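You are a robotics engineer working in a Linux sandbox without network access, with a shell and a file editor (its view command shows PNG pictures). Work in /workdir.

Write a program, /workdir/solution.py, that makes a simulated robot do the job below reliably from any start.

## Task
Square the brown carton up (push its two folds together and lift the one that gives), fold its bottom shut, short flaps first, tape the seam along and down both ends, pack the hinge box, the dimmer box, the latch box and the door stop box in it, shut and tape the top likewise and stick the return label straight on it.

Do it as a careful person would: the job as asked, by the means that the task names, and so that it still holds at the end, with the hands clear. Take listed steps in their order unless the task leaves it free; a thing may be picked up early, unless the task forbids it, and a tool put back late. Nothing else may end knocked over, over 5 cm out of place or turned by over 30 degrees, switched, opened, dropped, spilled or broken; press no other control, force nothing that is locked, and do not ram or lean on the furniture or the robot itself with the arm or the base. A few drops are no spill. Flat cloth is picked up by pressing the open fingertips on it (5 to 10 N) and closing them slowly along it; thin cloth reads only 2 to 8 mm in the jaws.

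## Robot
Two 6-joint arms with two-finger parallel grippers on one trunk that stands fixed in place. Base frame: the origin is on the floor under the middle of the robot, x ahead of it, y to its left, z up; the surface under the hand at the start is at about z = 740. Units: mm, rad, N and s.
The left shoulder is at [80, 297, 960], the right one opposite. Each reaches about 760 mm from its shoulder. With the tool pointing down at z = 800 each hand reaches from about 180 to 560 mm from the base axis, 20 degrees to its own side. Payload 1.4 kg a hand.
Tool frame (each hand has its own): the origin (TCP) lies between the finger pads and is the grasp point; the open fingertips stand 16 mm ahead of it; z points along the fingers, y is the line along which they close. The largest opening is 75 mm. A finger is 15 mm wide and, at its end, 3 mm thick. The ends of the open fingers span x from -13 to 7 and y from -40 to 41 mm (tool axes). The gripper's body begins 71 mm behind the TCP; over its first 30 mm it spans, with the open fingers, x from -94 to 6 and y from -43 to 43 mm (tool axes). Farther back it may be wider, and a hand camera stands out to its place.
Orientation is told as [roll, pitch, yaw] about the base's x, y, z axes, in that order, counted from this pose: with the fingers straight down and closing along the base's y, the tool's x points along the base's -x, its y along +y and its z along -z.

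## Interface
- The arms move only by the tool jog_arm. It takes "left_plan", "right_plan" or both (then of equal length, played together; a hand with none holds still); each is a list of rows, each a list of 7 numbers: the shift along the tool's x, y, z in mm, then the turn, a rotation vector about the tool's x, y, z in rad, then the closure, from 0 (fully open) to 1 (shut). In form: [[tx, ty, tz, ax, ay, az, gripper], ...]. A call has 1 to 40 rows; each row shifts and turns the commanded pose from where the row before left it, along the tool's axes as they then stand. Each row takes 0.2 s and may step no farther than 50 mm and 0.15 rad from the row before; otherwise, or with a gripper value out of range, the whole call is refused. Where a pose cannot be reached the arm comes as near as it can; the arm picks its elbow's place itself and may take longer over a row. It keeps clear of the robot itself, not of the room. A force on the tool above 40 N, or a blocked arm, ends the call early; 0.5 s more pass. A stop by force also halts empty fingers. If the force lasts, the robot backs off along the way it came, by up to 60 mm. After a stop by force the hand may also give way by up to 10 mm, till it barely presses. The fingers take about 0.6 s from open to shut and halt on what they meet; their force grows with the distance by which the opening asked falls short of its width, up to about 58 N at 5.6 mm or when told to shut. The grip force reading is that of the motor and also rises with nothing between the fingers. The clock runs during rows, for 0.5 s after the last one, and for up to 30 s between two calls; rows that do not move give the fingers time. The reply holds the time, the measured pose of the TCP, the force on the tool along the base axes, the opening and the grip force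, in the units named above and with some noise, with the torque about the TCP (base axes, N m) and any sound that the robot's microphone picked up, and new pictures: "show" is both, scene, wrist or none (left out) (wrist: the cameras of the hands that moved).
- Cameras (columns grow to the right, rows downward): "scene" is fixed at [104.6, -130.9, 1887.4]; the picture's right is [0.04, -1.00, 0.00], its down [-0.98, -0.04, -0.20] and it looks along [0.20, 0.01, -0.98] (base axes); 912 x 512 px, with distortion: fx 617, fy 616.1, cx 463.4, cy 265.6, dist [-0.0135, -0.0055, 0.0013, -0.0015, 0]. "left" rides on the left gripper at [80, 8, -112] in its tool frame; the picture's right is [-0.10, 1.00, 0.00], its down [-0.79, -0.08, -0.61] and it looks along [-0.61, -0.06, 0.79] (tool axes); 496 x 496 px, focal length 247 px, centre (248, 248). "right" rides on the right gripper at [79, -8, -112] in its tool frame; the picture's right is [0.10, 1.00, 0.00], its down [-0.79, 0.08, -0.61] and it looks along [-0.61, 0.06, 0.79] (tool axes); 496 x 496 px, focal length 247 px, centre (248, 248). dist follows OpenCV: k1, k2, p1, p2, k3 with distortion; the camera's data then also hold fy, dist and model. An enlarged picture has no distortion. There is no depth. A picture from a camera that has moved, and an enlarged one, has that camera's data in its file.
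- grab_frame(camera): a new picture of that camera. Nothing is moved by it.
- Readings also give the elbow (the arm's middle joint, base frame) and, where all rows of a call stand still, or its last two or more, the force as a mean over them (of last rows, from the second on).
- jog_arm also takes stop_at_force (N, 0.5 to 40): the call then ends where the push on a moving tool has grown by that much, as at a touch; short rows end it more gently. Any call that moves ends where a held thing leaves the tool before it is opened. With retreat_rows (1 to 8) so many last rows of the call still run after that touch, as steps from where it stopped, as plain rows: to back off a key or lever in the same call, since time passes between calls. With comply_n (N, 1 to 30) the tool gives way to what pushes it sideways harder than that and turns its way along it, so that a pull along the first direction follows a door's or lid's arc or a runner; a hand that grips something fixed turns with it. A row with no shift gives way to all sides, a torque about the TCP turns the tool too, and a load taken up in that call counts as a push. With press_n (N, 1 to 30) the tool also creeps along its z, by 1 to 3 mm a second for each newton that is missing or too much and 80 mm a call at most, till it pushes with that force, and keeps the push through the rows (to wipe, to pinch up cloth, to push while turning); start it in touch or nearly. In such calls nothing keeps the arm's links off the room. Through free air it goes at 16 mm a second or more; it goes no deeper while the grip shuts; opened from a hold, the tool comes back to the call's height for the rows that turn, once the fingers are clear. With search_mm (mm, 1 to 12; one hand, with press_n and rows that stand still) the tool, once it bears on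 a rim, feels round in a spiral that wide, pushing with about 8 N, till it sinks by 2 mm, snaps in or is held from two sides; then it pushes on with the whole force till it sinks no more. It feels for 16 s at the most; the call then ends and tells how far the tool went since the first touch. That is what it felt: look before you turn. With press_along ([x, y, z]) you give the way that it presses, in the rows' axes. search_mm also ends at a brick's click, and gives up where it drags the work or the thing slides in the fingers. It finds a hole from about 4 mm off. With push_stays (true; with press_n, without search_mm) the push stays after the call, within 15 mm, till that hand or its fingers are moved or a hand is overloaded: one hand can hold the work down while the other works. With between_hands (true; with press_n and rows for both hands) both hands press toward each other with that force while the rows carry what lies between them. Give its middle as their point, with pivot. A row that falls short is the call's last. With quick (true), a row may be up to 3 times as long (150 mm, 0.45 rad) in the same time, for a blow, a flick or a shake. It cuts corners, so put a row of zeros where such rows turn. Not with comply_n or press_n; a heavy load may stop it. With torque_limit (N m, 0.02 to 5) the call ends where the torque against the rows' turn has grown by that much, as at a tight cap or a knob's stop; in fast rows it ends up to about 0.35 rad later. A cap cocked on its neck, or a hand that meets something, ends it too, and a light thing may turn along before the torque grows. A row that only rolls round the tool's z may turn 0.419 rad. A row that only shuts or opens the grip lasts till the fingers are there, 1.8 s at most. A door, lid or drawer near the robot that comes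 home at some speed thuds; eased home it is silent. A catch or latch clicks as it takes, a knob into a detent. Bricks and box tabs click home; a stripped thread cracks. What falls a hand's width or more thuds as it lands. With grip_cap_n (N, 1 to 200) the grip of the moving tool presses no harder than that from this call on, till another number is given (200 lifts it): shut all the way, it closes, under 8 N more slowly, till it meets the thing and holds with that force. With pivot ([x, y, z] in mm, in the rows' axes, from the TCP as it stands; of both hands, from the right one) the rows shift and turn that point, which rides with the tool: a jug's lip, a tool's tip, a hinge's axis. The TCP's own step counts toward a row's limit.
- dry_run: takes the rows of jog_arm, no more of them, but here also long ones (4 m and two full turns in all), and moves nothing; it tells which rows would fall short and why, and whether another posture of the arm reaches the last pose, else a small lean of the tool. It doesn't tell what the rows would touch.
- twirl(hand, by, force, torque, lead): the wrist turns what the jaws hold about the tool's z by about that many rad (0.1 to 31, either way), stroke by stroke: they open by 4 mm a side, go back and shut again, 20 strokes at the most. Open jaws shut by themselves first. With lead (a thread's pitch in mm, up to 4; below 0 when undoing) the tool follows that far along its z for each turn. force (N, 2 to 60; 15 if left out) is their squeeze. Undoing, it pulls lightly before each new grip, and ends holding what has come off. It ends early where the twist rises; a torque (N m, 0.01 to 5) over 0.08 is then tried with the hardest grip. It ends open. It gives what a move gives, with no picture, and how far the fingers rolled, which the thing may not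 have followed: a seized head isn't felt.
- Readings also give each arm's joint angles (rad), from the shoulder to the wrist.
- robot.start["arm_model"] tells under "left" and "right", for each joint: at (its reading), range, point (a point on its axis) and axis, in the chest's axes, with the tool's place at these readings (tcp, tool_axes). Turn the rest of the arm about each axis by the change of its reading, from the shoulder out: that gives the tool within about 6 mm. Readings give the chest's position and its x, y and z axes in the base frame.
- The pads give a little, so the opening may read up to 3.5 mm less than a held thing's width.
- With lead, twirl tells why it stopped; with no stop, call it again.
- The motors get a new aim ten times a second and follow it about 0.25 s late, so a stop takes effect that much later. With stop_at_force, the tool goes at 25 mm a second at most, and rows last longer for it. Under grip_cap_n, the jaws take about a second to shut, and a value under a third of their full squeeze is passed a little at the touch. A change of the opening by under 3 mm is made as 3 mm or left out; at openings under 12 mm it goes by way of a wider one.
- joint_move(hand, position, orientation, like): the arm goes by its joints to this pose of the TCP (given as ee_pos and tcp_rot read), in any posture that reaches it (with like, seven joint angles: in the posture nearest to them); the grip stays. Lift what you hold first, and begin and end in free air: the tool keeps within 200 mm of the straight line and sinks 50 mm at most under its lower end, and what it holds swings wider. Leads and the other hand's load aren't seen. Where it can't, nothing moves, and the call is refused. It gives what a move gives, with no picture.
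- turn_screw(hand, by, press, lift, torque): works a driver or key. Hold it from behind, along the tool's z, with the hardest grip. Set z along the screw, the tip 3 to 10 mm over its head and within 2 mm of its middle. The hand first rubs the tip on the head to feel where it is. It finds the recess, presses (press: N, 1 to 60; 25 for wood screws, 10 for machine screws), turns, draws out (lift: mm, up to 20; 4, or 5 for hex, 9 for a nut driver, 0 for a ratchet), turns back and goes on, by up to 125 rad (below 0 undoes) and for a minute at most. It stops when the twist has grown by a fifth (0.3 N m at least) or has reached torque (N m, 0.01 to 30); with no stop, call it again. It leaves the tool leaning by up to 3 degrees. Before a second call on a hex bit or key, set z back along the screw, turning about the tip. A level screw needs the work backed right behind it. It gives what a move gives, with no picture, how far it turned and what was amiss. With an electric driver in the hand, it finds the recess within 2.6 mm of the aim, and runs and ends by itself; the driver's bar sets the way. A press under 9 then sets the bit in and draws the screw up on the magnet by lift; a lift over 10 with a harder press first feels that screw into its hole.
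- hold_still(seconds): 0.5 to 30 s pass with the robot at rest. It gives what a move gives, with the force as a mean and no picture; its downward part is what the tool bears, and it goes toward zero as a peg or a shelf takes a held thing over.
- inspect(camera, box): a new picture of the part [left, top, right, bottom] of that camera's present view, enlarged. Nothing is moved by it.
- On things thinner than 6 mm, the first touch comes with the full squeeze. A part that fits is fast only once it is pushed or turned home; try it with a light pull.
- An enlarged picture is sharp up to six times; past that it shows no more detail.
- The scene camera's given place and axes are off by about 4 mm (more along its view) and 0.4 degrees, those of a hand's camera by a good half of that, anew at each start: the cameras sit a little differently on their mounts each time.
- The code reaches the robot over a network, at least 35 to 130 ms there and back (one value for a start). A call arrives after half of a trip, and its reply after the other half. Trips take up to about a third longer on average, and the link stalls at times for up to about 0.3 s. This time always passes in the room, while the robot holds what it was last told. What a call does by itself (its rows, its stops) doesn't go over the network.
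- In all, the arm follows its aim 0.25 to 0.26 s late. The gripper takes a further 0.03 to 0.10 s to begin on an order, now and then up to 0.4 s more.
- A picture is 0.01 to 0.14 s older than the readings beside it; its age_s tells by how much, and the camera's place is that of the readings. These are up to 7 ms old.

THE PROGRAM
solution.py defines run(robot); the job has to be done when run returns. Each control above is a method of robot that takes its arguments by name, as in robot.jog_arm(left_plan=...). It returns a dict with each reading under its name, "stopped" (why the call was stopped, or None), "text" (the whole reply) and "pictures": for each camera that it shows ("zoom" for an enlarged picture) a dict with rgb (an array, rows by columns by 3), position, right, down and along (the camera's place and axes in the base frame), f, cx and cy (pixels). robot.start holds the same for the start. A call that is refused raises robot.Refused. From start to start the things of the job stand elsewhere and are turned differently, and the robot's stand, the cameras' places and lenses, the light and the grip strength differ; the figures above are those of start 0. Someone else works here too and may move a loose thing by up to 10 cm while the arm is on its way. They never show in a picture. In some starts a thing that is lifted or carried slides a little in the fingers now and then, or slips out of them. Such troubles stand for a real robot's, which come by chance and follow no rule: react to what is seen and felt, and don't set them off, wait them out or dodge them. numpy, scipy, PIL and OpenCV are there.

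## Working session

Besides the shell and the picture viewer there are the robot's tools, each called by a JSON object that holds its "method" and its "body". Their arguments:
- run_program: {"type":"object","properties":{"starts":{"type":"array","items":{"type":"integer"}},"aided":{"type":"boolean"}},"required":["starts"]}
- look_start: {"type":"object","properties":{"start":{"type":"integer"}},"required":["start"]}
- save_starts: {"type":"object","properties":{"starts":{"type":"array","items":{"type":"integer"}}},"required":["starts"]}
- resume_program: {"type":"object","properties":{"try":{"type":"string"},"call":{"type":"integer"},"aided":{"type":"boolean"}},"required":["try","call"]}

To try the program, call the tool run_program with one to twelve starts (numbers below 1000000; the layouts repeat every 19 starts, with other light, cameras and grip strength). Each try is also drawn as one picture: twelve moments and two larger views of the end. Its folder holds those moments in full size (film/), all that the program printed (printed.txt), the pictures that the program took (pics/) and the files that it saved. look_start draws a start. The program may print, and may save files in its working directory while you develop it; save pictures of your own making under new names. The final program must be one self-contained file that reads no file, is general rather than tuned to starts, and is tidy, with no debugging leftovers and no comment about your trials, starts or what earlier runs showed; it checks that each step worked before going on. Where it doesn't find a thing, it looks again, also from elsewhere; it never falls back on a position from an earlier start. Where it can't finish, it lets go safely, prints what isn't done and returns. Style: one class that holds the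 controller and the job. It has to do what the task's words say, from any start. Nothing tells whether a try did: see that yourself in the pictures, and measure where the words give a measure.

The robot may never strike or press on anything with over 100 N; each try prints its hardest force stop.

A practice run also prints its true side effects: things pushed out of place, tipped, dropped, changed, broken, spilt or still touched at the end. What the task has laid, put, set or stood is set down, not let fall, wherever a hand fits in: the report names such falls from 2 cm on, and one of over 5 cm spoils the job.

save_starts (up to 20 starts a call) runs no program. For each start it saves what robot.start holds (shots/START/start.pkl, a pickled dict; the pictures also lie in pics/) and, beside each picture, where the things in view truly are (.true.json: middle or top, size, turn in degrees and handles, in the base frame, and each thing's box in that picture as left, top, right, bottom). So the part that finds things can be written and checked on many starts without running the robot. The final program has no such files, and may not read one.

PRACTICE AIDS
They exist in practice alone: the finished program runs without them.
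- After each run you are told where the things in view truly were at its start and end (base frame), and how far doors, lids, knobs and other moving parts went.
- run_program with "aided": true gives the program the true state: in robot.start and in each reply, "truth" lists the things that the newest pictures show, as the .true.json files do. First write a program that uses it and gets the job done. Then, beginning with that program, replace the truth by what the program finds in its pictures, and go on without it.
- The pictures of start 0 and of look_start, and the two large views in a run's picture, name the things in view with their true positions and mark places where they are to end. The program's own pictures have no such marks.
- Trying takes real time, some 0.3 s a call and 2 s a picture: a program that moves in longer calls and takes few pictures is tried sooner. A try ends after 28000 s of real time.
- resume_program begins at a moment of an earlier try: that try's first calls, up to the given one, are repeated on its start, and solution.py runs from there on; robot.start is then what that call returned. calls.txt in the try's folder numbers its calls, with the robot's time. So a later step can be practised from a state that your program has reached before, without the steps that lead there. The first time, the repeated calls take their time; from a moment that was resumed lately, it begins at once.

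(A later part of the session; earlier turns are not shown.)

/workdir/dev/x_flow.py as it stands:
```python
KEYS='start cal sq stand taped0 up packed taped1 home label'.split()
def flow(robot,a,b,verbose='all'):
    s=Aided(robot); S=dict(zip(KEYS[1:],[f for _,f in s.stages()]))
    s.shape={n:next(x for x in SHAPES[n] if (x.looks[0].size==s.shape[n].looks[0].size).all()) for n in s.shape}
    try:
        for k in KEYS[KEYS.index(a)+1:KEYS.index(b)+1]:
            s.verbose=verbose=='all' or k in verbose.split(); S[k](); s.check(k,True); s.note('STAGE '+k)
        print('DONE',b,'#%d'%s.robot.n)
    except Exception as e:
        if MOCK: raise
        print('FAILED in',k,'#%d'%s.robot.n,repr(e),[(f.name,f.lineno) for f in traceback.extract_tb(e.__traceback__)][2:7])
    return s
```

```bash
cd /workdir && cat src/50_taping* src/25_handling* src/70_label*
```

```text
    # ---- the tape gun

    def move_gun(self, spot, grasp):
        def step():
            if self.carried["right"] or self.take("right", "gun", grasp):
                self.set_down("right", spot)
                self.find("gun")

        self.repeat(step, lambda: self.spots["gun"].off(spot, 120) < 28 and not self.carried["right"], "moving the tape gun", ["right"])

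    def gun_rest(self):
        """A place where the gun lies turned so that the hand can grip it both ways round."""
        blocks = self.blocks("table", "gun") + self.zone[3:]

        def rating(spot, beat):
            place = spot @ Gun.LYING
            worst = min(self.on_table(spot.p) - 30, self.on_table(place.p), *[distance(placed(place + up * UP, Gun.BALLS), blocks) - 6 for up in (0, 45)])
            way = [spot @ grasp + up * UP for grasp in (Gun.BACKHAND, Gun.FOREHAND) for up in (0, 75)] if worst > beat else []
            return min(worst, self.rate("right", way, blocks, 55, beat=beat))

        places = [spot_at(x, y, yaw) for x, y, yaw in
                  sorted(product(range(220, 640, 20), range(-620, -150, 20), range(-110, 131, 10)), key=lambda o: np.hypot(o[0] - 350, o[1] + 300))]
        place, room = self.best(places, rating, 14)
        self.note("rest", place.p, place.yaw(), room)
        self.need(room > 0, "there is no room to turn the tape gun")
        return place

    def plan_stroke(self, carton, hold, blocks):
        """The gun's tilt down the last wall, the left hand's pose that steadies the carton meanwhile, and their rating."""
        hold = Gun.LYING.inv() @ hold
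        kept, self.held["right"] = self.held["right"], placed(hold.inv(), Gun.BALLS)
        found = []
        for tilt in (46, 58, 70):
            way = [carton @ Pose((0, y, z), Gun.upright(t)) @ hold for y, z, t in ((-150, 10, 5), (-135, 70, 5), (142, 70, tilt), (142, 12, tilt))]
            other = np.vstack([self.balls("right", pose, 20) for pose in way[2:]])
            poses = (tip_at(carton(66, y, Carton.HALF[2] + 3), pointing(bearing, dip, roll))
                     for dip, roll, y, bearing in product((48, 36, 26), (0, -45, -90), (20, 70, -30), (-85, -100, -70)))
            steady, rating = self.best(poses, lambda p, beat: self.rate("left", [p], blocks, 0, other, beat=beat), 15)
            found.append((tilt, steady, min(rating, self.rate("right", way, blocks, 20))))
            if found[-1][2] >= 15:
                break
        self.held["right"] = kept
        return max(found, key=lambda plan: plan[2])

    def find_seam(self):
        """Measure the shut carton, and set it true by the dark line between its flaps."""
        views = self.views_of(self.carton.pose.p, 260)
        self.find_carton(views)
        lines = vec([[(x, y, self.carton.height + Carton.HALF[2]) for y in range(-110, 111, 4)] for x in (-5, 0, 5)])

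        def turned(x, turn):
            return self.carton.spot @ Pose((x + 94 * sin(turn), 0, 0), rz(turn))

        def darkness(change, _):
            pixels, seen = views[0].sees(turned(*change)(lines))
            shade = np.log(views[0].sample(pixels, views[0].rgb).mean(2) + 8.0)
            return np.mean(seen.all(0) * np.clip(shade[::2].min(0) - shade[1], 0, 0.5))

        (x, turn), dark = self.best(product(range(-14, 15), np.arange(-7, 7.5, 0.5)), darkness, 1)
        self.note("seam", x, turn, 100 * dark)
        if dark > 0.06:
            self.put_carton(self.carton.moved(turned(x / 3, turn)))

    def tape(self):
        """Draw the gun up the right end, along the seam and down the left end, while the left hand holds the carton."""
        self.find_seam()
        carton = self.carton.pose
        holder = [self.resting("left"), 18.0]
        last_tilt, steady, _ = self.plan_stroke(carton, self.hold["right"], self.blocks("carton"))
        wall, top = Carton.HALF[1] + Gun.ROLLER - 4, Carton.HALF[2] + Gun.ROLLER

        def gun(y, z, tilt, skew=0):
            return carton @ Pose((0, y, z), rz(skew) @ Gun.upright(tilt)) @ Gun.LYING.inv() @ self.hold["right"]

        def roll(y, z, tilt, ahead=0.0, up=0.0, free=None, skew=0):
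            force, self.point["right"] = carton.R @ vec(0, ahead, up), self.hold["right"].inv()(Gun.LYING.p)
            hold = holder[0].pushing(-holder[1] * UP - force * (0.5, 0.5, 0), holder[0](0, 0, 16))
            self.need(self.firm(right=gun(y, z, tilt, skew).pushing(force, carton(0, y, z)), left=hold, cap=6,
                                free={"left": UP, **({"right": carton.R[:, free]} if free else {})}), "the tape gun was stopped")
            reached = carton.inv()(self.at("right")(self.point["right"]))
            self.note("roll", y, z, reached)
            self.need(norm(reached - (0, max(y, reached[1]), z)) < 34, "the tape gun was held back")
            return reached

        def along_wall(end, tilt, first, *heights):
            """If no tape is heard to run, only a rim of the roller bears on the wall, and the gun is turned a little."""
            for skew in (0, 5, -5):
                steps, heard = [(gap, first, force) for gap, force in ((9, 0), (5, 0), (1, 2), (0, 5), (0, 6.5))], ""
                for gap, z, force in steps + [(0, z, 6) for z in heights]:
                    roll(end * (wall + gap), z, tilt, -end * force, -0.8 * end * (z != first), force and 1, skew)
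                    heard += self.last["text"]
                if re.search(r"heard:.*\brip", heard):
                    return
                self.note("silent", skew)
                roll(end * (wall + 9), heights[-1], tilt)
            raise Failed("the tape did not stick")

        self.travel("right", gun(-wall - 24, 20, 5))
        self.find_held("right")
        roll(-wall - 18, 6, 5)
        along_wall(-1, 5, 6, 15, 24, 33, 39)
        for z, force in ((42, 5), (43, 1.5), (54, 0.5), (66, 0)):
            roll(-wall, z, 5, force, 1, force and 1)
        any(roll(3 - wall, top + 6, 5, 0, 1)[2] > top + 2 for _ in range(4))
        roll(13 - wall, top + 5, 10)
        for n in range(8):  # the roller may stick at the edge and then jump ahead
            passed = roll(-113, top + 2, 15, 0.4 * n)[1]
            if passed > -117:
                break
        for y, force in ((-113, 3), (-112, 7), (-98, 7), (-80, 7), (-60, 7), (-40, 7), (-20, 7), (0, 7)):
            passed = roll(np.clip(passed - 15, y, 0), top, 15, 0.1 * force, -force, 2)[1]
        self.ease("left")
        self.go("left", [holder[0], holder[0] + 35 * UP], speed=60)
        self.travel("left", steady + 30 * UP, 0)
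        self.go("left", [steady, steady.pushing(-16 * UP, steady(0, 0, 16))], speed=60)
        holder[:] = self.resting("left"), 16.0
        for y in (0, 20, 40, 60, 80, 97, 108, 113):
            roll(y, top, np.interp(y, (0, 97), (20, last_tilt)), 0.7, -7, 2)
        roll(114, top + 2, last_tilt)
        roll(wall + 3, top + 3, last_tilt)
        roll(wall + 9, top - 8, last_tilt)
        along_wall(1, last_tilt, 40, 32, 24, 15, 8)
        roll(wall + 6, 8, 30, -3, 0, 1)  # the blade comes onto the tape
        roll(wall + 20, 25, 40)
        self.ease()
        self.move(left=[steady, steady + 35 * UP], right=gun(wall + 20, 90, 40), speed=80)
        self.point["right"] = vec(0, 0, 16)

    def taped(self):
        """Whether the flaps lie shut, with tape all along the seam and down both ends."""
        if self.see_carton().upper.min() < 85:
            return False
        carton, (_, wall, top) = self.carton.pose, Carton.HALF
        strips = [(UP, [(0, y, top) for y in range(-110, 111, 20)])] + [
            (carton.R[:, 1] * end, [(0, end * wall, z) for z in (42, 34, 26, 20)]) for end in (1, -1)]
        for hand, (facing, strip) in zip(HANDS, strips[1:]):
            self.watch(hand, carton(strip[0]), facing=facing)
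        views, bare = self.screened(self.views_of(carton.p, 200)), 0
        for facing, strip in strips:
            points, contrasts = carton(vec(strip)[:, None] + np.outer((-48, 48, -8, 8), (1, 0, 0))), [np.full(len(strip), np.nan)]
            for view in views:
                pixels, seen = view.sees(points)
                shades = np.log(view.sample(pixels, cv2.blur(view.rgb, (3, 3))) + 8.0)
                shades[~seen | (unit(view.pose.p - points) @ facing < 0.15)] = np.nan
                contrasts.append(np.fmax(*np.fmin.reduce(norm(shades[:, 2:, None] - shades[:, None, :2]), 2).T))
            self.note("tint", np.fmax.reduce(contrasts) * 100)
            bare += np.sum(np.fmax.reduce(contrasts) < 0.12)
        return bare < 2

    def seal(self):
        """Shut the upper flaps and tape them."""
        try:
            self.press_shut()
            self.repeat(lambda: self.take("right", "gun", Gun.BACKHAND), lambda: self.carried["right"], "taking the tape gun", ["right"])
            self.tape()
        except Failed:
            self.carton, self.guesses = self.carton.sprung(), [self.carton] * int(self.carton.upper.min() > 85)
            raise
        self.guesses = [self.carton.sprung()]
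        self.move_gun(self.rest, Gun.BACKHAND)

    # ---- taking things and setting them down

    def carry(self, hand, name, hold):
        """Note what the hand holds, and its pose from the thing's spot."""
        shape = self.shape[name]
        self.hold[hand], self.carried[hand], self.things[name] = hold, name, []
        self.load[hand], self.held[hand] = (shape.weight, hold.inv()(shape.middle)), placed(hold.inv(), shape.balls)

    def unload(self, hand, spot=None):
        name = self.carried[hand]
        self.put(name, spot or self.spots[name])
        self.carried[hand] = self.load[hand] = self.held[hand] = None

    def still_holds(self, hand):
        return self.carried[hand] and abs(self.width(hand) + 1.5 - self.shape[self.carried[hand]].width) < 5 and self.last[hand + "_grasp_force"] > 4

    def take(self, hand, name, grasp):
        """Grip a thing and lift it. Returns False if it no longer lies where it was seen."""
        shape = self.shape[name]
        above = self.spots[name] @ grasp + 65 * UP, max(55, shape.width + 16)
        self.travel(hand, *above)
        if self.find(name) > 12:
            return False
        self.travel(hand, *above)
        goal = self.spots[name] @ grasp
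        goal += self.settle(within=1.5, **{hand: goal + 36 * UP})[hand]
        self.go(hand, goal, speed=50, rest=1)
        self.jaws(hand, 0, rest=6, grip_cap_n=shape.squeeze)
        hold = self.spots[name].inv() @ self.at(hand)
        self.carry(hand, name, hold + (0, grasp.p[1] - hold.p[1], 0))
        self.need(self.still_holds(hand), "the %s was missed" % name)
        self.need(self.go(hand, goal + 60 * UP, speed=60, rest=2) and self.still_holds(hand), "the %s slipped out" % name)
        return True

    def set_down(self, hand, spot=None):
        """Set the held thing down on a spot or else in the carton, and go back up."""
        def plan():
            places = [spot + up * UP for up in (70, 12, 0)] if spot else self.way_in()
            return places[-1], [place @ self.hold[hand] for place in places]

        name = self.carried[hand]
        self.travel(hand, plan()[1][0], speed=170)
        self.find_held(hand)
        place, poses = plan()
        trim = self.settle(within=2, **{hand: poses[0]})[hand]
        for pose in poses[1:-1]:
            self.need(self.go(hand, pose + trim, speed=80, rest=1), "the %s slipped out" % name)
            self.note("down", self.at(hand).p - pose.p)
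            self.on_track(hand, within=16)
            trim += np.clip(0.7 * (pose.p - self.at(hand).p), -4, 4)
        self.go(hand, poses[-1] + trim, speed=40)
        self.load[hand] = None
        self.go(hand, poses[-1] + trim * (1, 1, 0) - 3 * UP, rest=2)
        self.note("put", self.at(hand).p - poses[-1].p)
        self.need(spot or self.at(hand).p[2] < poses[-1].p[2] + 10, "the %s landed on something" % name)
        self.unload(hand, place)
        self.jaws(hand, max(45, self.shape[name].width + 7), grip_cap_n=200)
        self.go(hand, poses[-2::-1], speed=90)

    def back_off(self, *hands):
        """Stop pushing and draw the hands up. What they still carry is put back, and what they have lost is looked for."""
        lost = [h for h in hands if self.carried[h] and not self.still_holds(h)]
        names = [self.carried[h] for h in lost]
        for hand in lost:
            self.unload(hand)
        self.ease(*hands)
        self.point.update({h: vec(0, 0, 16) for h in hands})
        self.move(**{h: self.at(h) for h in hands}, rest=3,
                  grip={h: min(self.grip[h], 0.6) for h in hands if not self.carried[h] and self.width(h) > 1})
        for hand in hands:
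            tip = self.aim(hand)(0, 0, 16)
            rise = max(60, TABLE + 225 - tip[2]) if self.in_carton(tip) else 60
            self.go(hand, [self.raised(hand, rise * t) for t in (1 / 3, 2 / 3, 1)], speed=80)
        for hand in hands:
            if self.carried[hand]:
                self.set_down(hand, self.spots[self.carried[hand]])
        for name in names:
            self.find(name)

    def repeat(self, step, done, what, hands=HANDS, tries=5):
        """Take a step till its result is there. After a mishap the hands back off first."""
        mishap = False
        for attempt in range(tries + 1):
            try:
                if mishap:
                    self.back_off(*hands)
                mishap = False
                if done():
                    return
                if attempt < tries:
                    step()
            except Failed as trouble:
                print("While %s, %s." % (what, trouble))
                mishap = True
        raise Failed("%s did not succeed" % what)

    # ---- the label

    @staticmethod
    def hanging(place, bend):
        """The label, from where it is pinched: flat in its first third, and bending down from there."""
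        parts, edge = [], place @ Pose((-5, 0, 0))
        for turn in (0, bend, bend / 4):
            edge = edge @ Pose(R=ry(turn)) @ Pose((38, 0, 0))
            parts.append(Block(edge @ Pose((-19, 0, 0)), (38, 76, 0.6), "white"))
        return parts

    def label_place(self):
        """The middle of the near flap."""
        return self.carton.pose @ Pose((-43, 0, Carton.HALF[2]), rz(-90))

    def swivel(self, spot):
        """Turn the shut carton to the left, with a push on each long wall."""
        stages, ways = [self.carton.moved(self.carton.spot.toward(spot, t)) for t in np.linspace(0, 1, 7)], {}
        for k, hand in enumerate(HANDS, 2):
            def way(lean):
                walls = [(stages[0], 22, 85), (stages[0], 22, 25), *[(c, 3, 25) for c in stages], (stages[-1], 22, 25), (stages[-1], 22, 85)]
                return [tip_at(c.wall(k)[0](gap, 85, up), self.astride(hand, c.wall(k)[0], lean)) for c, gap, up in walls]

            ways[hand] = way(*self.choose(hand, way, product((20, 32, 8, 44, -5)), self.blocks("carton", *BOXES), 0, enough=8, what="a turn"))
        self.approach_carton(**{h: (ways[h][0], 0) for h in HANDS})
        self.move(**ways, speed=50, spin=20)
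        self.put_carton(stages[-1])

    def stick_label(self):
        """Take the label by its free end, lay it on the near flap from the other end on, and press it down with the left hand."""
        top, blocks = self.label_place(), self.blocks("label") + self.things["label"][1:]

        def picking(hold, dip):
            label = self.spots["label"] @ LABEL.pose
            astride = label @ Pose((-36 - dip / 9, 0, -3), ry(dip)) @ Pose((-16, 0, 0)) @ hold
            pinch = label @ Pose((-21, 0, 0), ry(dip)) @ Pose((-34, 0, 0)) @ hold  # the free end is bent up from where it sticks
            return [astride.ahead(-38), astride, pinch, pinch + label.R @ vec(-25, 0, 65)]

        def laying(hold, dip):
            heights = (95, 66, 52, 38, 25, 33 * sin(dip))
            return [top @ Pose((57 - np.sqrt(108 ** 2 - min(up, 60) ** 2), 0, up), ry(dip)) @ hold for up in heights]

        def pressing(bearing, dip, roll, x=36, up=3):
            return tip_at(top(x, 0, up), pointing(bearing, dip, roll))

        def plan(roll, bearing):
            hold = Pose(R=pointing(bearing, 0, roll))
            found = [self.best(dips, lambda dip, beat: self.rate("right", way(hold, dip), blocks, 24, touching=45, beat=beat), 5)
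                     for way, dips in ((picking, (20, 26, 32, 40, 48, 56)), (laying, (20, 26, 32, 40)))]
            other, around = self.balls("right", laying(hold, found[1][0])[-1], 24), self.blocks("carton")
            found.append(self.best(product((-50, -20, -80, 10), (50, 65, 38), (0, 90, -90)),
                                   lambda style, beat: self.rate("left", [pressing(*style), pressing(*style, 50, 60)], around, 0, other, beat=beat), 8))
            return hold, *zip(*found)

        plans = (plan(*option) for option in product((90, -90), (0, 12, -12, 24, -24)))
        (hold, (steep, dip, style), rooms), room = self.best(plans, lambda plan, _: min(plan[2]), 5)
        self.note("label", steep, dip, style, rooms)
        self.need(room > -3, "the hands have no room for the label")
        before = picking(hold, steep)[0], max(24, 0.68 * steep)
        self.travel("right", *before)
        self.need(self.find("label") < 12, "the label was moved")
        self.travel("right", *before)
        _, astride, pinch, lifted = picking(hold, steep)
        trim = self.settle(within=1.5, right=astride)["right"]
        self.play({"right": [(astride.toward(pinch, t) + trim, 1 - (1 - t) * before[1] / 75) for t in np.linspace(0, 1, 7)]})
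        self.jaws("right", 0, grip_cap_n=200)
        self.go("right", lifted, speed=40)
        self.note("lifted")
        self.need(self.width("right") > 0.05, "the label was missed")
        self.watch("left", top(0, 0, 70), facing=unit(UP + top.R[:, 0]))
        self.held["right"] = placed(hold.inv(), chain((30, 0, 0, 30), (80, 0, -15, 38), 3))
        self.travel("right", laying(hold, dip)[0] + 25 * UP, speed=150)
        self.settle(within=1.5, right=laying(hold, dip)[0])
        tool, views = self.at("right"), self.screened(self.views_of(top(0, 0, 70), 130))
        x, score = fit(views, lambda x: self.hanging(tool @ hold.inv() @ Pose((*x[:2], 0), rz(x[2])), x[3]), [(2, 0, 0, 14)],
                       (7, 5, 6, 12), 16)
        self.note("hanging", x, score * 100)
        self.held["right"] = None
        x *= score > 0.35
        way = laying(Pose((*x[:2], 0), rz(x[2])).inv() @ hold, dip)
        trim = self.settle(within=1.2, right=way[0])["right"]
        self.travel("left", pressing(*style, 75, 70), 0)
        for pose in way[1:]:
            self.go("right", pose + trim, speed=30, rest=1)
            self.note("lay")
        self.go("left", pressing(*style, 36, 15), speed=60)
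        self.dab(pressing(*style))
        self.jaws("right", 10)
        self.note("opened")
        back = top.R @ vec(-45, 0, 3)
        self.go("right", [way[-1] + back, way[-1] + back + 60 * UP], speed=40)
        self.note("away")
        self.watch("right", top.p)
        for x in (0, -38):
            self.go("left", [self.aim("left").ahead(0) + 22 * UP, pressing(*style, x, 25)], speed=60)
            self.dab(pressing(*style, x))
        self.go("left", [self.aim("left").ahead(0), self.raised("left", 50)], speed=60)

    def dab(self, pose):
        self.go("left", [pose, pose.pushing(-9 * UP, pose(0, 0, 16))], speed=50, rest=4)
        self.note("dab")

    def labelled(self):
        """Whether the label is seen lying straight on the carton."""
        self.see_carton()
        top = self.label_place()
        x, score = fit(self.screened(self.views_of(top.p, 150)), lambda x: [Block(top @ Pose((*x[:2], 0.5), rz(x[2])), LABEL.size, "white")],
                       [(0, 0, 0)], (20, 20, 15))
        self.note("labelled", x, score * 100)
        if score > 0.4 and abs(x[2]) > 8:
            print("The label lies %.0f degrees askew." % abs(x[2]))
        return score > 0.4
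```

```bash
cd /workdir && cat src/05_space* src/22_seeing*
```

```text
class Block:
    """A box-shaped body: the pose of its middle, its size and, if it is to be known by that, its colour."""

    def __init__(self, pose, size, colour=""):
        self.pose, self.size, self.colour = pose, vec(size), colour

    def corners(self):
        return self.pose(vec(list(product((-0.5, 0.5), repeat=3))) * self.size)

    def balls(self, radius=8.0, step=22.0):
        """Balls that fill it."""
        radius = min(radius, self.size.min() / 2)
        grid = product(*[np.linspace(radius - s / 2, s / 2 - radius, int(np.ceil((s - 2 * radius) / step)) + 1) for s in self.size])
        return placed(self.pose, vec([(*point, radius) for point in grid]))


def chain(a, b, count):
    """Balls (x, y, z, radius) in a row."""
    return np.linspace(a, b, count)


FINGER = np.vstack([chain((4, 1.5, 13, 3), (3, 3, -6, 4), 4), chain((-5, 1.5, 13, 3), (-17, 3, -6, 4), 4),
                    chain((1, 5, -16, 6), (-3, 11, -50, 11), 4), chain((-28, 5, -16, 6), (-84, 11, -52, 11), 6),
                    chain((-18, 8, -32, 9), (-44, 11, -50, 11), 2)])
PALM = np.vstack([chain((-80, y, -76, 19), (0, y, -76, 19), 4) for y in (-28, 0, 28)]
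                 + [chain((-44, 0, -108, 31), (-44, 0, -166, 34), 3), chain((0, 0, -122, 9), (66, 0, -122, 9), 5),
                    [(89, 0, -122, 23)]])


def placed(pose, balls):
    return np.c_[pose(balls[:, :3]), balls[:, 3]]


def arm_balls(hand, q, opening, held=None):
    """Balls that cover the fingers, the hand, the arm and what it holds."""
    tool = forward(hand, q)
    finger = FINGER + (0, opening / 2, 0, 0)
    out, up = vec(np.cos(q[0]), -SIDE[hand] * np.sin(q[0]), 0), vec(0, 0, 1)
    fore = q[1] + q[2] - np.pi / 2
    along, over = [(out * np.cos(a) - up * np.sin(a)) for a in (fore + q[3], fore + q[3] - np.pi / 2)]
    shoulder = vec(60, 300 * SIDE[hand], 960) + 20 * out
    elbow = shoulder + 264 * (out * np.sin(q[1]) + up * np.cos(q[1]))
    wrist = tool(-44, 0, -166.25)
    joint = wrist - 74 * along
    return np.vstack([placed(tool, np.vstack([finger, finger * (1, -1, 1, 1), PALM] + ([] if held is None else [held]))),
                      [np.r_[wrist + 50 * over, 42], np.r_[wrist - 40 * along + 35 * over, 32]],
                      chain(np.r_[joint, 42], np.r_[joint - 245 * (out * np.cos(fore) - up * np.sin(fore)), 44], 6),
                      chain(np.r_[elbow, 52], np.r_[0.5 * (elbow + shoulder), 46], 3)])


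def distance(balls, blocks):
    """The least gap between balls and blocks."""
    if not blocks:
        return 999.0
    local = (balls[None, :, :3] - vec([b.pose.p for b in blocks])[:, None]) @ vec([b.pose.R for b in blocks])
    beyond = np.abs(local) - vec([b.size for b in blocks])[:, None] / 2
    return (norm(np.maximum(beyond, 0)) + np.minimum(beyond.max(2), 0) - balls[:, 3]).min()


def ball_distance(a, b):
    return (cdist(a[:, :3], b[:, :3]) - a[:, 3:] - b[:, 3]).min()


def spot_at(x, y, yaw):
    """A place on the table."""
    return Pose((x, y, TABLE), rz(yaw))


def table_grid(xs, ys):
    return np.stack(np.meshgrid(xs, ys, TABLE), -1)[:, :, 0]


class Carton:
    """The carton on a spot of the table, standing with its middle at some height or (without one) lying with its upper
    end toward the robot. It is square at 90 degrees. Its own axes: x across, y along the seam, z toward the upper end.
    Walls and flaps are counted +y, -y (short), +x, -x (long); a flap's angle tells how far it is folded in."""

    WIDTH, LENGTH, BOARD, FLAP, SHORT, LONG = 170.0, 240.0, 3.5, 85.0, 47.0, 50.5
    HALF = vec(WIDTH / 2 + BOARD, LENGTH / 2 + BOARD, LONG + BOARD / 2)
    ON_FLAPS, ON_BOTTOM = LONG + FLAP, HALF[2]
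    SET = 0.56  # the share of its folding that a flap keeps when it is let go

    def __init__(self, spot, height=None, square=90.0, upper=(0, 0, 0, 0), lower=(0, 0, 0, 0)):
        self.spot, self.height, self.square, self.upper, self.lower = spot, height, square, vec(upper), vec(lower)
        if height is None:
            self.pose = spot @ Pose(vec(0, -self.WIDTH * cos(square), 2 * self.BOARD + self.WIDTH * sin(square)) / 2, ry(-90))
        else:
            self.pose = spot + height * UP

    def moved(self, spot, square=None):
        return Carton(spot, self.height, square or self.square, self.upper, self.lower)

    def sprung(self):
        """The carton when its upper flaps are let go without tape."""
        return Carton(self.spot, self.height, self.square, np.minimum(self.upper, (80, 80, 50, 50)), self.lower)

    def wall(self, k):
        """The pose of a wall's middle (x outward), its width and half its height."""
        side, board = 1 - 2 * (k % 2), Pose((self.BOARD / 2, 0, 0))
        if k < 2:
            return self.pose @ Pose((0, side * self.LENGTH / 2, 0), rz(self.square - 90 + side * 90)) @ board, self.WIDTH, self.SHORT
        middle = side * self.WIDTH / 2 * vec(sin(self.square), -cos(self.square), 0)
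        return self.pose @ Pose(middle, rz(90 - side * 90)) @ board, self.LENGTH, self.LONG

    def flap(self, k, end=1, angle=None):
        """The pose of a flap's hinge: x out of its outer face, z from the hinge to its edge."""
        wall, _, half = self.wall(k)
        angle = (self.upper if end > 0 else self.lower)[k] if angle is None else angle
        return wall @ Pose((0, 0, end * half), rx(90 - 90 * end) @ ry(-angle))

    def blocks(self):
        """The four walls, the upper flaps and the lower flaps."""
        walls = [self.wall(k) for k in range(4)]
        return ([Block(pose, (self.BOARD, width, 2 * half), "card") for pose, width, half in walls]
                + [Block(self.flap(k, end).ahead(self.FLAP / 2), (self.BOARD, 160 if k < 2 else 240, self.FLAP), "card")
                   for end in (1, -1) for k in range(4)])


class Gun:
    """The tape gun. Its frame lies in the roller: x away from the handle, y to the roll's side, z up when it lies."""

    ROLLER = 12.0
    LYING = Pose((105, -60, 29))  # from the spot under its roll
    FOREHAND = LYING @ Pose((-205, 34, -3), ry(-25) @ DOWN)
    BACKHAND = LYING @ Pose((-184, 34, -3), ry(-15) @ rz(180) @ DOWN)
    BALLS = np.vstack([chain((-280, 34, 0, 16), (-176, 34, 0, 16), 6), chain((0, 0, -16, 13), (0, 0, 16, 13), 3), [(-35, 20, 0, 27)],
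                       [(-107 + 27 * cos(a), 60 + 27 * sin(a), 0, 29) for a in range(0, 360, 60)]])

    @staticmethod
    def blocks(place):
        return [Block(place @ Pose((-230, 34, 0)), (128, 24, 30)), Block(place @ Pose((-26, 14, 0)), (76, 52, 54))] + [
            Block(place @ Pose((-107, 60, 0), rz(turn)), (104, 43, 58)) for turn in (0, 45, 90, 135)]

    @staticmethod
    def parts(place):
        """The handle, the tape on its way to the roller, the roll and its hub, as they look."""
        return [Block(place @ Pose((-229, 34, 0)), (128, 24, 30), "red"), Block(place @ Pose((-34, 39, 0), rz(-62)), (102, 1, 48), "tape")] + [
            Block(place @ Pose((-105, 60, 0), rz(turn)), (across, across * 0.158, height), colour)
            for across, height, colour in ((106, 48, "tape"), (71, 49, "red")) for turn in range(0, 180, 18)]

    @staticmethod
    def upright(tilt):
        """Its axes when it is drawn along +y with the handle leaning ahead."""
        return rx(-tilt) @ vec((0, 0, -1), (0, -1, 0), (-1, 0, 0))


class Shape:
    """How a thing looks, what room it takes and how it is carried, all from its spot on the table. Its patch (colour, height
    and size) gives it away, and it is gripped across its first part."""

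    def __init__(self, looks, patch, yaws, room=None, balls=None, weight=1.5, middle=(0, 0, 15), squeeze=22):
        self.looks, self.patch, self.yaws, self.room = looks, patch, yaws, room or looks
        self.balls = looks[0].balls(14) if balls is None else balls
        self.width, self.weight, self.middle, self.squeeze = looks[0].size[1], weight, middle, squeeze

    def parts(self, spot):
        return [Block(spot @ b.pose, b.size, b.colour) for b in self.looks]

    def blocks(self, spot):
        return [Block(spot @ b.pose, b.size) for b in self.room]


def box_shapes(size, colour):
    """A box lying flat, on its side and on its end."""
    return [Shape([Block(Pose((0, 0, size[c] / 2)), (size[a], size[b], size[c]), colour)], (colour, size[c] / 2, 70), range(0, 180, 36))
            for a, b, c in ((0, 1, 2), (0, 2, 1), (1, 2, 0))]


def leaflet(thickness):
    return [Block(Pose((-67, 0, 0), ry(26.8)) @ Pose((thickness / 2, 0, 148.5)), (thickness, 420, 297), "white")]


BOXES = {"hinge box": box_shapes((95, 52, 28), "blue"), "dimmer box": box_shapes((100, 54, 38), "green"),
         "latch box": box_shapes((90, 45, 32), "red"), "door stop box": box_shapes((85, 50, 34), "yellow")}
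LABEL = Block(Pose((0, 0, 75)), (114, 76, 1), "white")
SHAPES = {"leaflet": [Shape(leaflet(1), ("white", 133, 200), (0, -30, 30), leaflet(40))],
          "gun": [Shape(Gun.parts(Gun.LYING), ("tape", 30, 110), range(0, 360, 45), Gun.blocks(Gun.LYING),
                        placed(Gun.LYING, Gun.BALLS), 3.4, (-20, -15, 29), 200)],
          "label": [Shape([LABEL, Block(Pose((26, 0, 37)), (118, 120, 74))], ("white", 75, 90), (0, -30, 30))], **BOXES,
          "carton": [Shape(Carton(Pose(), None, 2).blocks(), ("card", 5, 220), (0, -30, 30))]}



    # ---- seeing

    def views_of(self, point, radius, cameras=("scene", "left", "right")):
        """Enlarged pictures round a point, from those cameras that have it in view."""
        views = []
        for camera in cameras:
            whole = self.scene if camera == "scene" else self.lens[camera]
            if camera != "scene":
                whole.pose = self.at(camera) @ self.mount[camera]
            middle = whole.project(point)
            if whole.inside(middle, -40):
                half = radius * whole.f[0] / max(radius, (point - whole.pose.p) @ whole.pose.R[:, 2])
                box = np.r_[np.maximum(middle - half, 0), np.minimum(middle + half, whole.size)]
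                views.append(self.look(camera, box if (box[2:] - box[:2]).max() < 0.85 * whole.size[0] else None))
        return views

    def screened(self, views, *without):
        """The views, knowing what the arms and the known things hide in them."""
        for view in views:
            if view.balls is None:
                arms = {h: arm_balls(h, inverse(h, read)[0] + self.offset[h], width) for h, (read, width) in view.hands.items()}
                view.balls = np.vstack([*arms.values(), *[chain(arms[h][-1], (70, 300 * SIDE[h], 940, 55), 4) for h in HANDS]])
            view.grey = self.grey.get(view.name)
        return [view.screen(self.blocks("table", *without)) for view in views]

    def learn_grey(self, views):
        """The colour of the table in each camera."""
        table = table_grid(np.arange(260, 620, 12), np.arange(-460, 500, 12))
        for name in ("scene",) + HANDS:
            found = np.vstack([v.sample(v.sees(table)[0], v.rgb)[v.sees(table)[1]] for v in self.screened(views) if v.name == name])
            self.grey[name] = np.median(found[np.ptp(found, axis=1) < 0.3 * found.max(1)], 0)

    @staticmethod
    def hints(views, colour, height, across, near, within):
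        """Places where the cameras agree on a patch of a colour, at some height and of some size."""
        steps = np.arange(-within, within + 1, 8)
        grid = table_grid(near[0] + steps[abs(steps) < 560], near[1] + steps) + height * UP
        like, count = 0.0, 0.7
        for view in views:
            pixels, seen = view.sees(grid)
            like, count = like + seen * view.sample(pixels, view.likeness(colour)), count + seen
        heat = cv2.GaussianBlur(like / count, (0, 0), across / 28) - 0.7 * cv2.GaussianBlur(like / count, (0, 0), across / 10)
        peaks = heat == cv2.dilate(heat, np.ones((across // 8 | 1,) * 2))
        return grid[peaks][np.argsort(-heat[peaks])[:3], :2]

    def search(self, name, views, near=(400, 0), within=760):
        """Fit a thing to the views, near where it was (within 0) or farther round. It is noted if they bear it out."""
        views, found = self.screened(views, name), []

        def spot(x):
            return spot_at(*x) + 2 * Carton.BOARD * self.in_carton(x) * UP

        for shape in SHAPES[name] if within else [self.shape[name]]:
            if within:
                seeds = [(*place, yaw) for place in self.hints(views, *shape.patch, near, within) for yaw in shape.yaws]
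            else:
                seeds = [(*near[:2], self.spots[name].yaw())]
            found.append((*fit(views, lambda x: shape.parts(spot(x)), seeds, (40, 40, 30), max(30, shape.patch[2] / 3)), shape))
            if found[-1][1] > 0.5:
                break
        x, score, shape = max(found, key=lambda f: f[1])
        self.note("search", name, within, x, score * 100)
        if name in BOXES and name in self.spots:
            x[2] = self.spots[name].yaw() + wrap(x[2] - self.spots[name].yaw(), 180)
        if score > (0.28 if within else 0.36):
            self.put(name, spot(x), shape)
            return True
        return False

    def put(self, name, spot, shape=None):
        self.spots[name], self.shape[name] = spot, shape or self.shape[name]
        if name == "carton":
            self.carton = Carton(spot, None, 2)
        else:
            self.things[name] = self.shape[name].blocks(spot)

    def look_round(self, point, radius):
        """Pictures of a place from several sides, taken with the hands that are free."""
        views, free = [], [h for h in HANDS if self.held[h] is None and not self.aim(h).push.any()]
        for turn in (25, 0):
            for hand in free:
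                self.watch(hand, point, turn)
            views += self.views_of(point, radius)
        return views

    def find(self, name):
        """Look for a thing where it was last seen, then round about, then from elsewhere. Tells how far it has moved."""
        was, radius = self.spots[name], 80 + self.shape[name].patch[2]
        self.need(self.search(name, self.views_of(was.p, radius), was.p, 0) or self.search(name, self.views_of(was.p, radius + 120), was.p, 160)
                  or self.search(name, self.look_round(was.p, 600)), "the %s is not to be seen" % name)
        return self.spots[name].off(was, radius / 3)

    def find_all(self, views):
        self.learn_grey(views)
        for name in SHAPES:
            for y in (0, -300, 300, None):
                if self.search(name, views):
                    break
                self.need(y is not None, "the %s is not to be seen" % name)
                views += self.look_round(vec(450, y, TABLE), 600)
        self.homes = dict(self.spots)
        self.find_table(views)

    def find_table(self, views):
        """The table's outline, as far as things stand on it or it is seen bare to their left."""
        corners = np.vstack([b.corners() for b in self.blocks("table", "trunk")])
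        grid = table_grid(np.arange(corners[:, 0].min() + 40, 660, 10), np.arange(300, corners[:, 1].max() + 110, 10))
        votes = np.zeros(grid.shape[:2])
        for view in self.screened(views):
            pixels, seen = view.sees(grid)
            shade = np.log((view.sample(pixels, cv2.blur(view.rgb, (3, 3))) + 1.0) / view.grey)
            votes += seen * np.where((np.ptp(shade, axis=2) < 0.15) & (abs(shade.mean(2)) < 0.5), 1, -1.5)
        self.table = cv2.convexHull(np.float32(np.vstack([corners, grid[cv2.erode(votes, np.ones((5, 5))) > 0]])[:, :2]))

    def find_carton(self, views=None):
        """Measure where the carton is, how square, and which of the guesses holds. Tells how far it has moved."""
        def measure(guess, ring):
            here = vec(*guess.spot.p[:2], guess.spot.yaw(), guess.square)
            loose = 15 if guess.square > 10 and max(*guess.upper, *guess.lower) < 70 else 0.2
            shifts = 60 * np.arange(-ring, ring + 1)
            seeds = [here + change for change in product(shifts, shifts, (0, -30, 30) if ring == 2 else (0,), (0,))]
            x, score = fit(views, lambda x: guess.moved(spot_at(*x[:3]), x[3]).blocks(), seeds, (40, 40, 20, loose))
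            self.note("carton", ring, x, score * 100)
            return guess.moved(spot_at(*x[:3]), max(x[3], 2)), score - 0.04 * (guess is not was) - 0.08 * (ring == 1)

        was, found = self.carton, []
        for ring, enough in enumerate((0.6, 0.42, 0.4)):
            views = self.screened(self.look_round(was.pose.p, 380) if ring == 2 else views or self.views_of(was.pose.p, 260), "carton")
            found += [measure(guess, ring) for guess in [was] + self.guesses]
            carton, score = max(found, key=lambda f: f[1])
            if score > enough:
                self.put_carton(carton)
                self.guesses = []
                return carton.spot.off(was.spot, 100)
        raise Failed("the carton is not to be seen")

    def see_carton(self):
        """The carton as it is seen with both hands out of the way."""
        if self.seen_at != self.last["time"]:
            for hand in HANDS:
                self.watch(hand, self.carton.pose.p)
            self.find_carton()
            self.seen_at = self.last["time"]
        return self.carton

    def find_held(self, hand):
        """Measure how a thing sits in the hand."""
        name, tool, hold = self.carried[hand], self.at(hand), self.hold[hand]
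        views = self.screened(self.views_of((tool @ hold.inv())(0, 0, 25), 50 + self.shape[name].patch[2]))

        def held(x):
            return hold @ Pose(x[:3], rot(np.radians(x[3:])))

        x, score = fit(views, lambda x: self.shape[name].parts(tool @ held(x).inv()), [(0, 0, 0, 0, pitch, 0) for pitch in (0, -8, 8)],
                       (8, 1.5, 6, 1.5, 8, 1.5), 16)
        self.note("held", x, score * 100)
        self.need(score > 0.25 and self.still_holds(hand), "the %s is not seen in the hand" % name)
        self.carry(hand, name, held(x))
```

```bash
cd /workdir && cat src/12_planning* && cat dev/b.py && cat dev/devjob.py 2>/dev/null | head -150; ls dev
```

```text
    # ---- keeping clear of things

    def blocks(self, *without):
        found = {"table": [Block(Pose((0, 0, TABLE - 50)), (4000, 4000, 100))],
                 "trunk": [Block(Pose((-20, 0, 885)), (360, 820, 30)), Block(Pose((-50, 0, 1400)), (70, 70, 1000))],
                 "carton": self.carton.blocks() if self.carton else [], **self.things}
        return [block for name, blocks in found.items() if name not in without for block in blocks]

    def balls(self, hand, pose=None, opening=None):
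        q = pose if isinstance(pose, np.ndarray) else inverse(hand, pose or self.aim(hand))[0]
        if opening is None:
            opening = max(self.width(hand), 75 * (1 - self.grip[hand]))
        return arm_balls(hand, q, opening, self.held[hand])

    def rate(self, hand, way, blocks, opening=None, other=None, touching=0, enough=15.0, beat=-999.0):
        """The least of joint room (degrees) and clearance (mm) along a way. Blocks may be given pose by pose."""
        worst = enough
        for pose in way:
            worst = min(worst, self.room(hand, pose))
            if worst <= beat:
                return worst
        for i, pose in enumerate(way):
            balls = self.balls(hand, pose, opening)
            if touching:
                balls = balls[norm(balls[:, :3] - pose(0, 0, 16)) > touching]
            worst = min(worst, distance(balls, blocks[i] if isinstance(blocks[0], list) else blocks),
                        999 if other is None else ball_distance(balls, other) - 18)
            if worst <= beat:
                break
        return worst

    def choose(self, hand, make, options, blocks, opening=None, other=None, touching=0, enough=15.0, least=0.0, what="the work"):
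        """The first of the options whose way is rated high enough, or else the best."""
        option, rating = self.best(options, lambda o, beat: self.rate(hand, make(*o), blocks, opening, other, touching, enough, beat), enough)
        self.need(rating >= least, "the %s hand has no room for %s" % (hand, what))
        return option

    def raised(self, hand, up):
        """The hand's pose with the fingertips higher up, pitched outward as far as the reach asks."""
        pose = self.aim(hand)
        across = unit(np.cross(pose.p - (60, 300 * SIDE[hand], 0), UP))
        poses = (tip_at(pose(0, 0, 16) + up * UP, rot(across * np.radians(pitch)) @ pose.R) for pitch in range(0, 46, 3))
        return self.best(poses, lambda p, _: self.room(hand, p), 5)[0]

    def route(self, hand, goal, blocks, opening=None):
        """Joint angles to pass through on a free way to the goal (two random trees, then short cuts)."""
        other = self.balls(OTHER[hand])
        ends = [inverse(hand, pose)[0] for pose in (self.aim(hand), goal)]
        low, high = LIMITS[:, 0] + self.offset[hand] + 0.04, LIMITS[:, 1] + self.offset[hand] - 0.04

        def gap(balls):
            return min(distance(balls, blocks), ball_distance(balls, other) - 18)

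        end_balls = [self.balls(hand, q, opening) for q in ends]
        end_gaps = [gap(balls) - 2 for balls in end_balls]

        def free(a, b):
            t = 0.0
            while t < 1:
                balls = self.balls(hand, a + t * (b - a), opening)
                needed = min([20.0] + [g + 0.1 * norm(balls - e).max() for g, e in zip(end_gaps, end_balls)])
                spare = gap(balls) - needed
                if spare < 0:
                    return False
                t += (0.8 * spare + 6) / (100 * norm(self.balls(hand, a + (t + 0.01) * (b - a), opening) - balls).max() + 1e-6)
            return True

        if free(*ends):
            return ends[1:]
        random = np.random.default_rng(0)
        trees = [[[q]] for q in ends]
        for attempt in range(1500):
            own, far = trees[attempt % 2], trees[1 - attempt % 2]
            wish = ends[0] + random.uniform(0, 1, 6) * (ends[1] - ends[0]) + random.normal(0, 0.3 + attempt / 2000, 6)
            branch = min(own, key=lambda b: norm(b[-1] - wish))
            step = np.clip(wish, low, high) - branch[-1]
            q = branch[-1] + step * min(1.0, random.uniform(0.1, 0.9) / norm(step))
            if not free(q, branch[-1]):
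                continue
            own.append(branch + [q])
            meeting = min(far, key=lambda b: norm(b[-1] - q))
            if free(q, meeting[-1]):
                path = (own[-1] + meeting[::-1])[::1 - 2 * (attempt % 2)]
                for _ in range(40):
                    i, j = sorted(random.choice(len(path) - 1, 2, replace=False))
                    a, b = [path[k] + random.uniform() * (path[k + 1] - path[k]) for k in (i, j)]
                    if free(a, b):
                        path = path[:i + 1] + [a, b] + path[j + 1:]
                corners = [0]
                while corners[-1] < len(path) - 1:
                    i = corners[-1]
                    corners.append(next(j for j in range(len(path) - 1, i, -1) if j == i + 1 or free(path[i], path[j])))
                return [path[i] for i in corners[1:]]
        raise Failed("no free way for the %s arm" % hand)

    def travel(self, hand, goal, opening=None, blocks=None, speed=220.0):
        """Bring a hand to a pose through free air, around what stands in the way."""
        if goal.off(self.aim(hand), 100) < 0.5 and (opening is None or abs(1 - opening / 75 - self.grip[hand]) < 0.01):
            return
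        if hand in self.adrift:
            self.regain(hand)
        widest = None if opening is None else max(opening, self.width(hand))
        way = [forward(hand, q) for q in self.route(hand, goal, self.blocks() if blocks is None else blocks, widest)]
        if not self.go(hand, [pose for pose in way for _ in range(2)], joints=True, speed=speed, spin=40,
                       grip=None if opening is None else 1 - opening / 75):
            raise Failed("the %s arm was stopped on its way" % hand)

    def travel_both(self, **goals):
        """Bring hands to their (pose, opening), in an order in which neither is in the other's way."""
        gaps = {h: ball_distance(self.balls(h, *goals[h]), self.balls(OTHER[h])) for h in goals}
        first = max(goals, key=gaps.get)
        if gaps[first] < 35:
            self.watch(OTHER[first], self.carton.pose.p)
        for hand in sorted(goals, key=gaps.get, reverse=True):
            self.travel(hand, *goals[hand])

    def approach_carton(self, **goals):
        """Bring hands to their (pose, opening) at the carton, and see that it is still where it was. Gives it as seen from there."""
        self.travel_both(**goals)
        was = self.carton
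        self.need(self.find_carton() < 14, "the carton was moved")
        seen = self.carton
        self.put_carton(was)
        self.travel_both(**goals)
        return seen

    def watch(self, hand, point, turn=0, facing=None):
        """Take a hand out of the way, with its camera turned to a point: from the side that a wall is facing, or else so
        that the scene camera sees the point too."""
        side, eye = SIDE[hand], self.scene.pose.p
        sight = [Block(Pose(point + t * (eye - point), axes(eye - point, x=(1, 0, 0))), (330 * (1 - t), 330 * (1 - t), 150)) for t in (0.1, 0.25, 0.4, 0.55)]
        blocks, other = self.blocks(), self.balls(OTHER[hand])

        def pose(height, azimuth, radius, roll):
            wrist = vec(60, 300 * side, height) + rz(side * (azimuth + turn)) @ vec(radius, 0, 0)
            aim = unit(point - wrist)
            return Pose(wrist, pointing(heading(aim), -np.degrees(np.arcsin(aim[2])), side * roll)) @ Pose((44, 0, 166))

        def rating(goal, beat):
            if self.rate(hand, [goal], blocks, 75, other, enough=40, beat=5) <= 5 or distance(self.balls(hand, goal, 75), blocks) < 30:
                return -900.0
            return distance(self.balls(hand, goal, 75), sight) if facing is None else unit((goal @ self.mount[hand]).p - point) @ facing - 0.45

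        places = ((1170, 1110), (5, 25, -15, 50), (250, 320, 200)) if facing is None else ((1100, 1030), (0, 12), (300, 450, 520, 550))
        goal, _ = self.best((pose(*o) for o in product(*places, (0, 45, -45))), rating, 0)
        if norm(goal.p - self.aim(hand).p) > 25:
            self.travel(hand, goal, 75)

#!/usr/bin/env python3
"""b.py exp.py [checkpoint.pk]  -> /workdir/solution.py (dev build)"""
import sys,glob,base64,zlib,ast,pickle
src=''.join(open(f).read() for f in sorted(glob.glob('/workdir/src/[0-8]*.py')))
st=base64.b64encode(zlib.compress(open(sys.argv[2],'rb').read())).decode() if len(sys.argv)>2 else ''
out=src+open('/workdir/dev/harness.py').read()+open('/workdir/dev/x_common.py').read()+open('/workdir/dev/x_aided.py').read()+open('/workdir/dev/x_flow.py').read()+'STATE=%r\n'%st+open(sys.argv[1]).read()
ast.parse(out); open('/workdir/solution.py','w').write(out)
if st: print('resume at call',pickle.load(open(sys.argv[2],'rb'))['ncall'])
if st and '-n' not in sys.argv:
    import subprocess; sys.stdout.flush(); subprocess.run(['python3','/workdir/dev/mock.py']+sys.argv[2:])
b.py
b.sh
ba.py
ba2.py
ba3.py
banked_079.py
base.py
call.sh
clean.py
e1.py
e10.py
e11.py
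e12.py
e13.py
e14.py
e15.py
e16.py
e17.py
e18.py
e2.py
e3.py
e4.py
e5.py
e6.py
e7.py
e8.py
e9.py
ed.py
f.sh
ft.py
harness.py
ke.py
kin.py
lib.py
m2.sh
mock.py
mockall.py
mont.py
near.py
near2.py
notes.sh
plan.py
poise.py
reg2.py
reg_all.py
reg_carton.py
shc.py
tools.py
v.py
x_aided.py
x_common.py
x_flow.py
```

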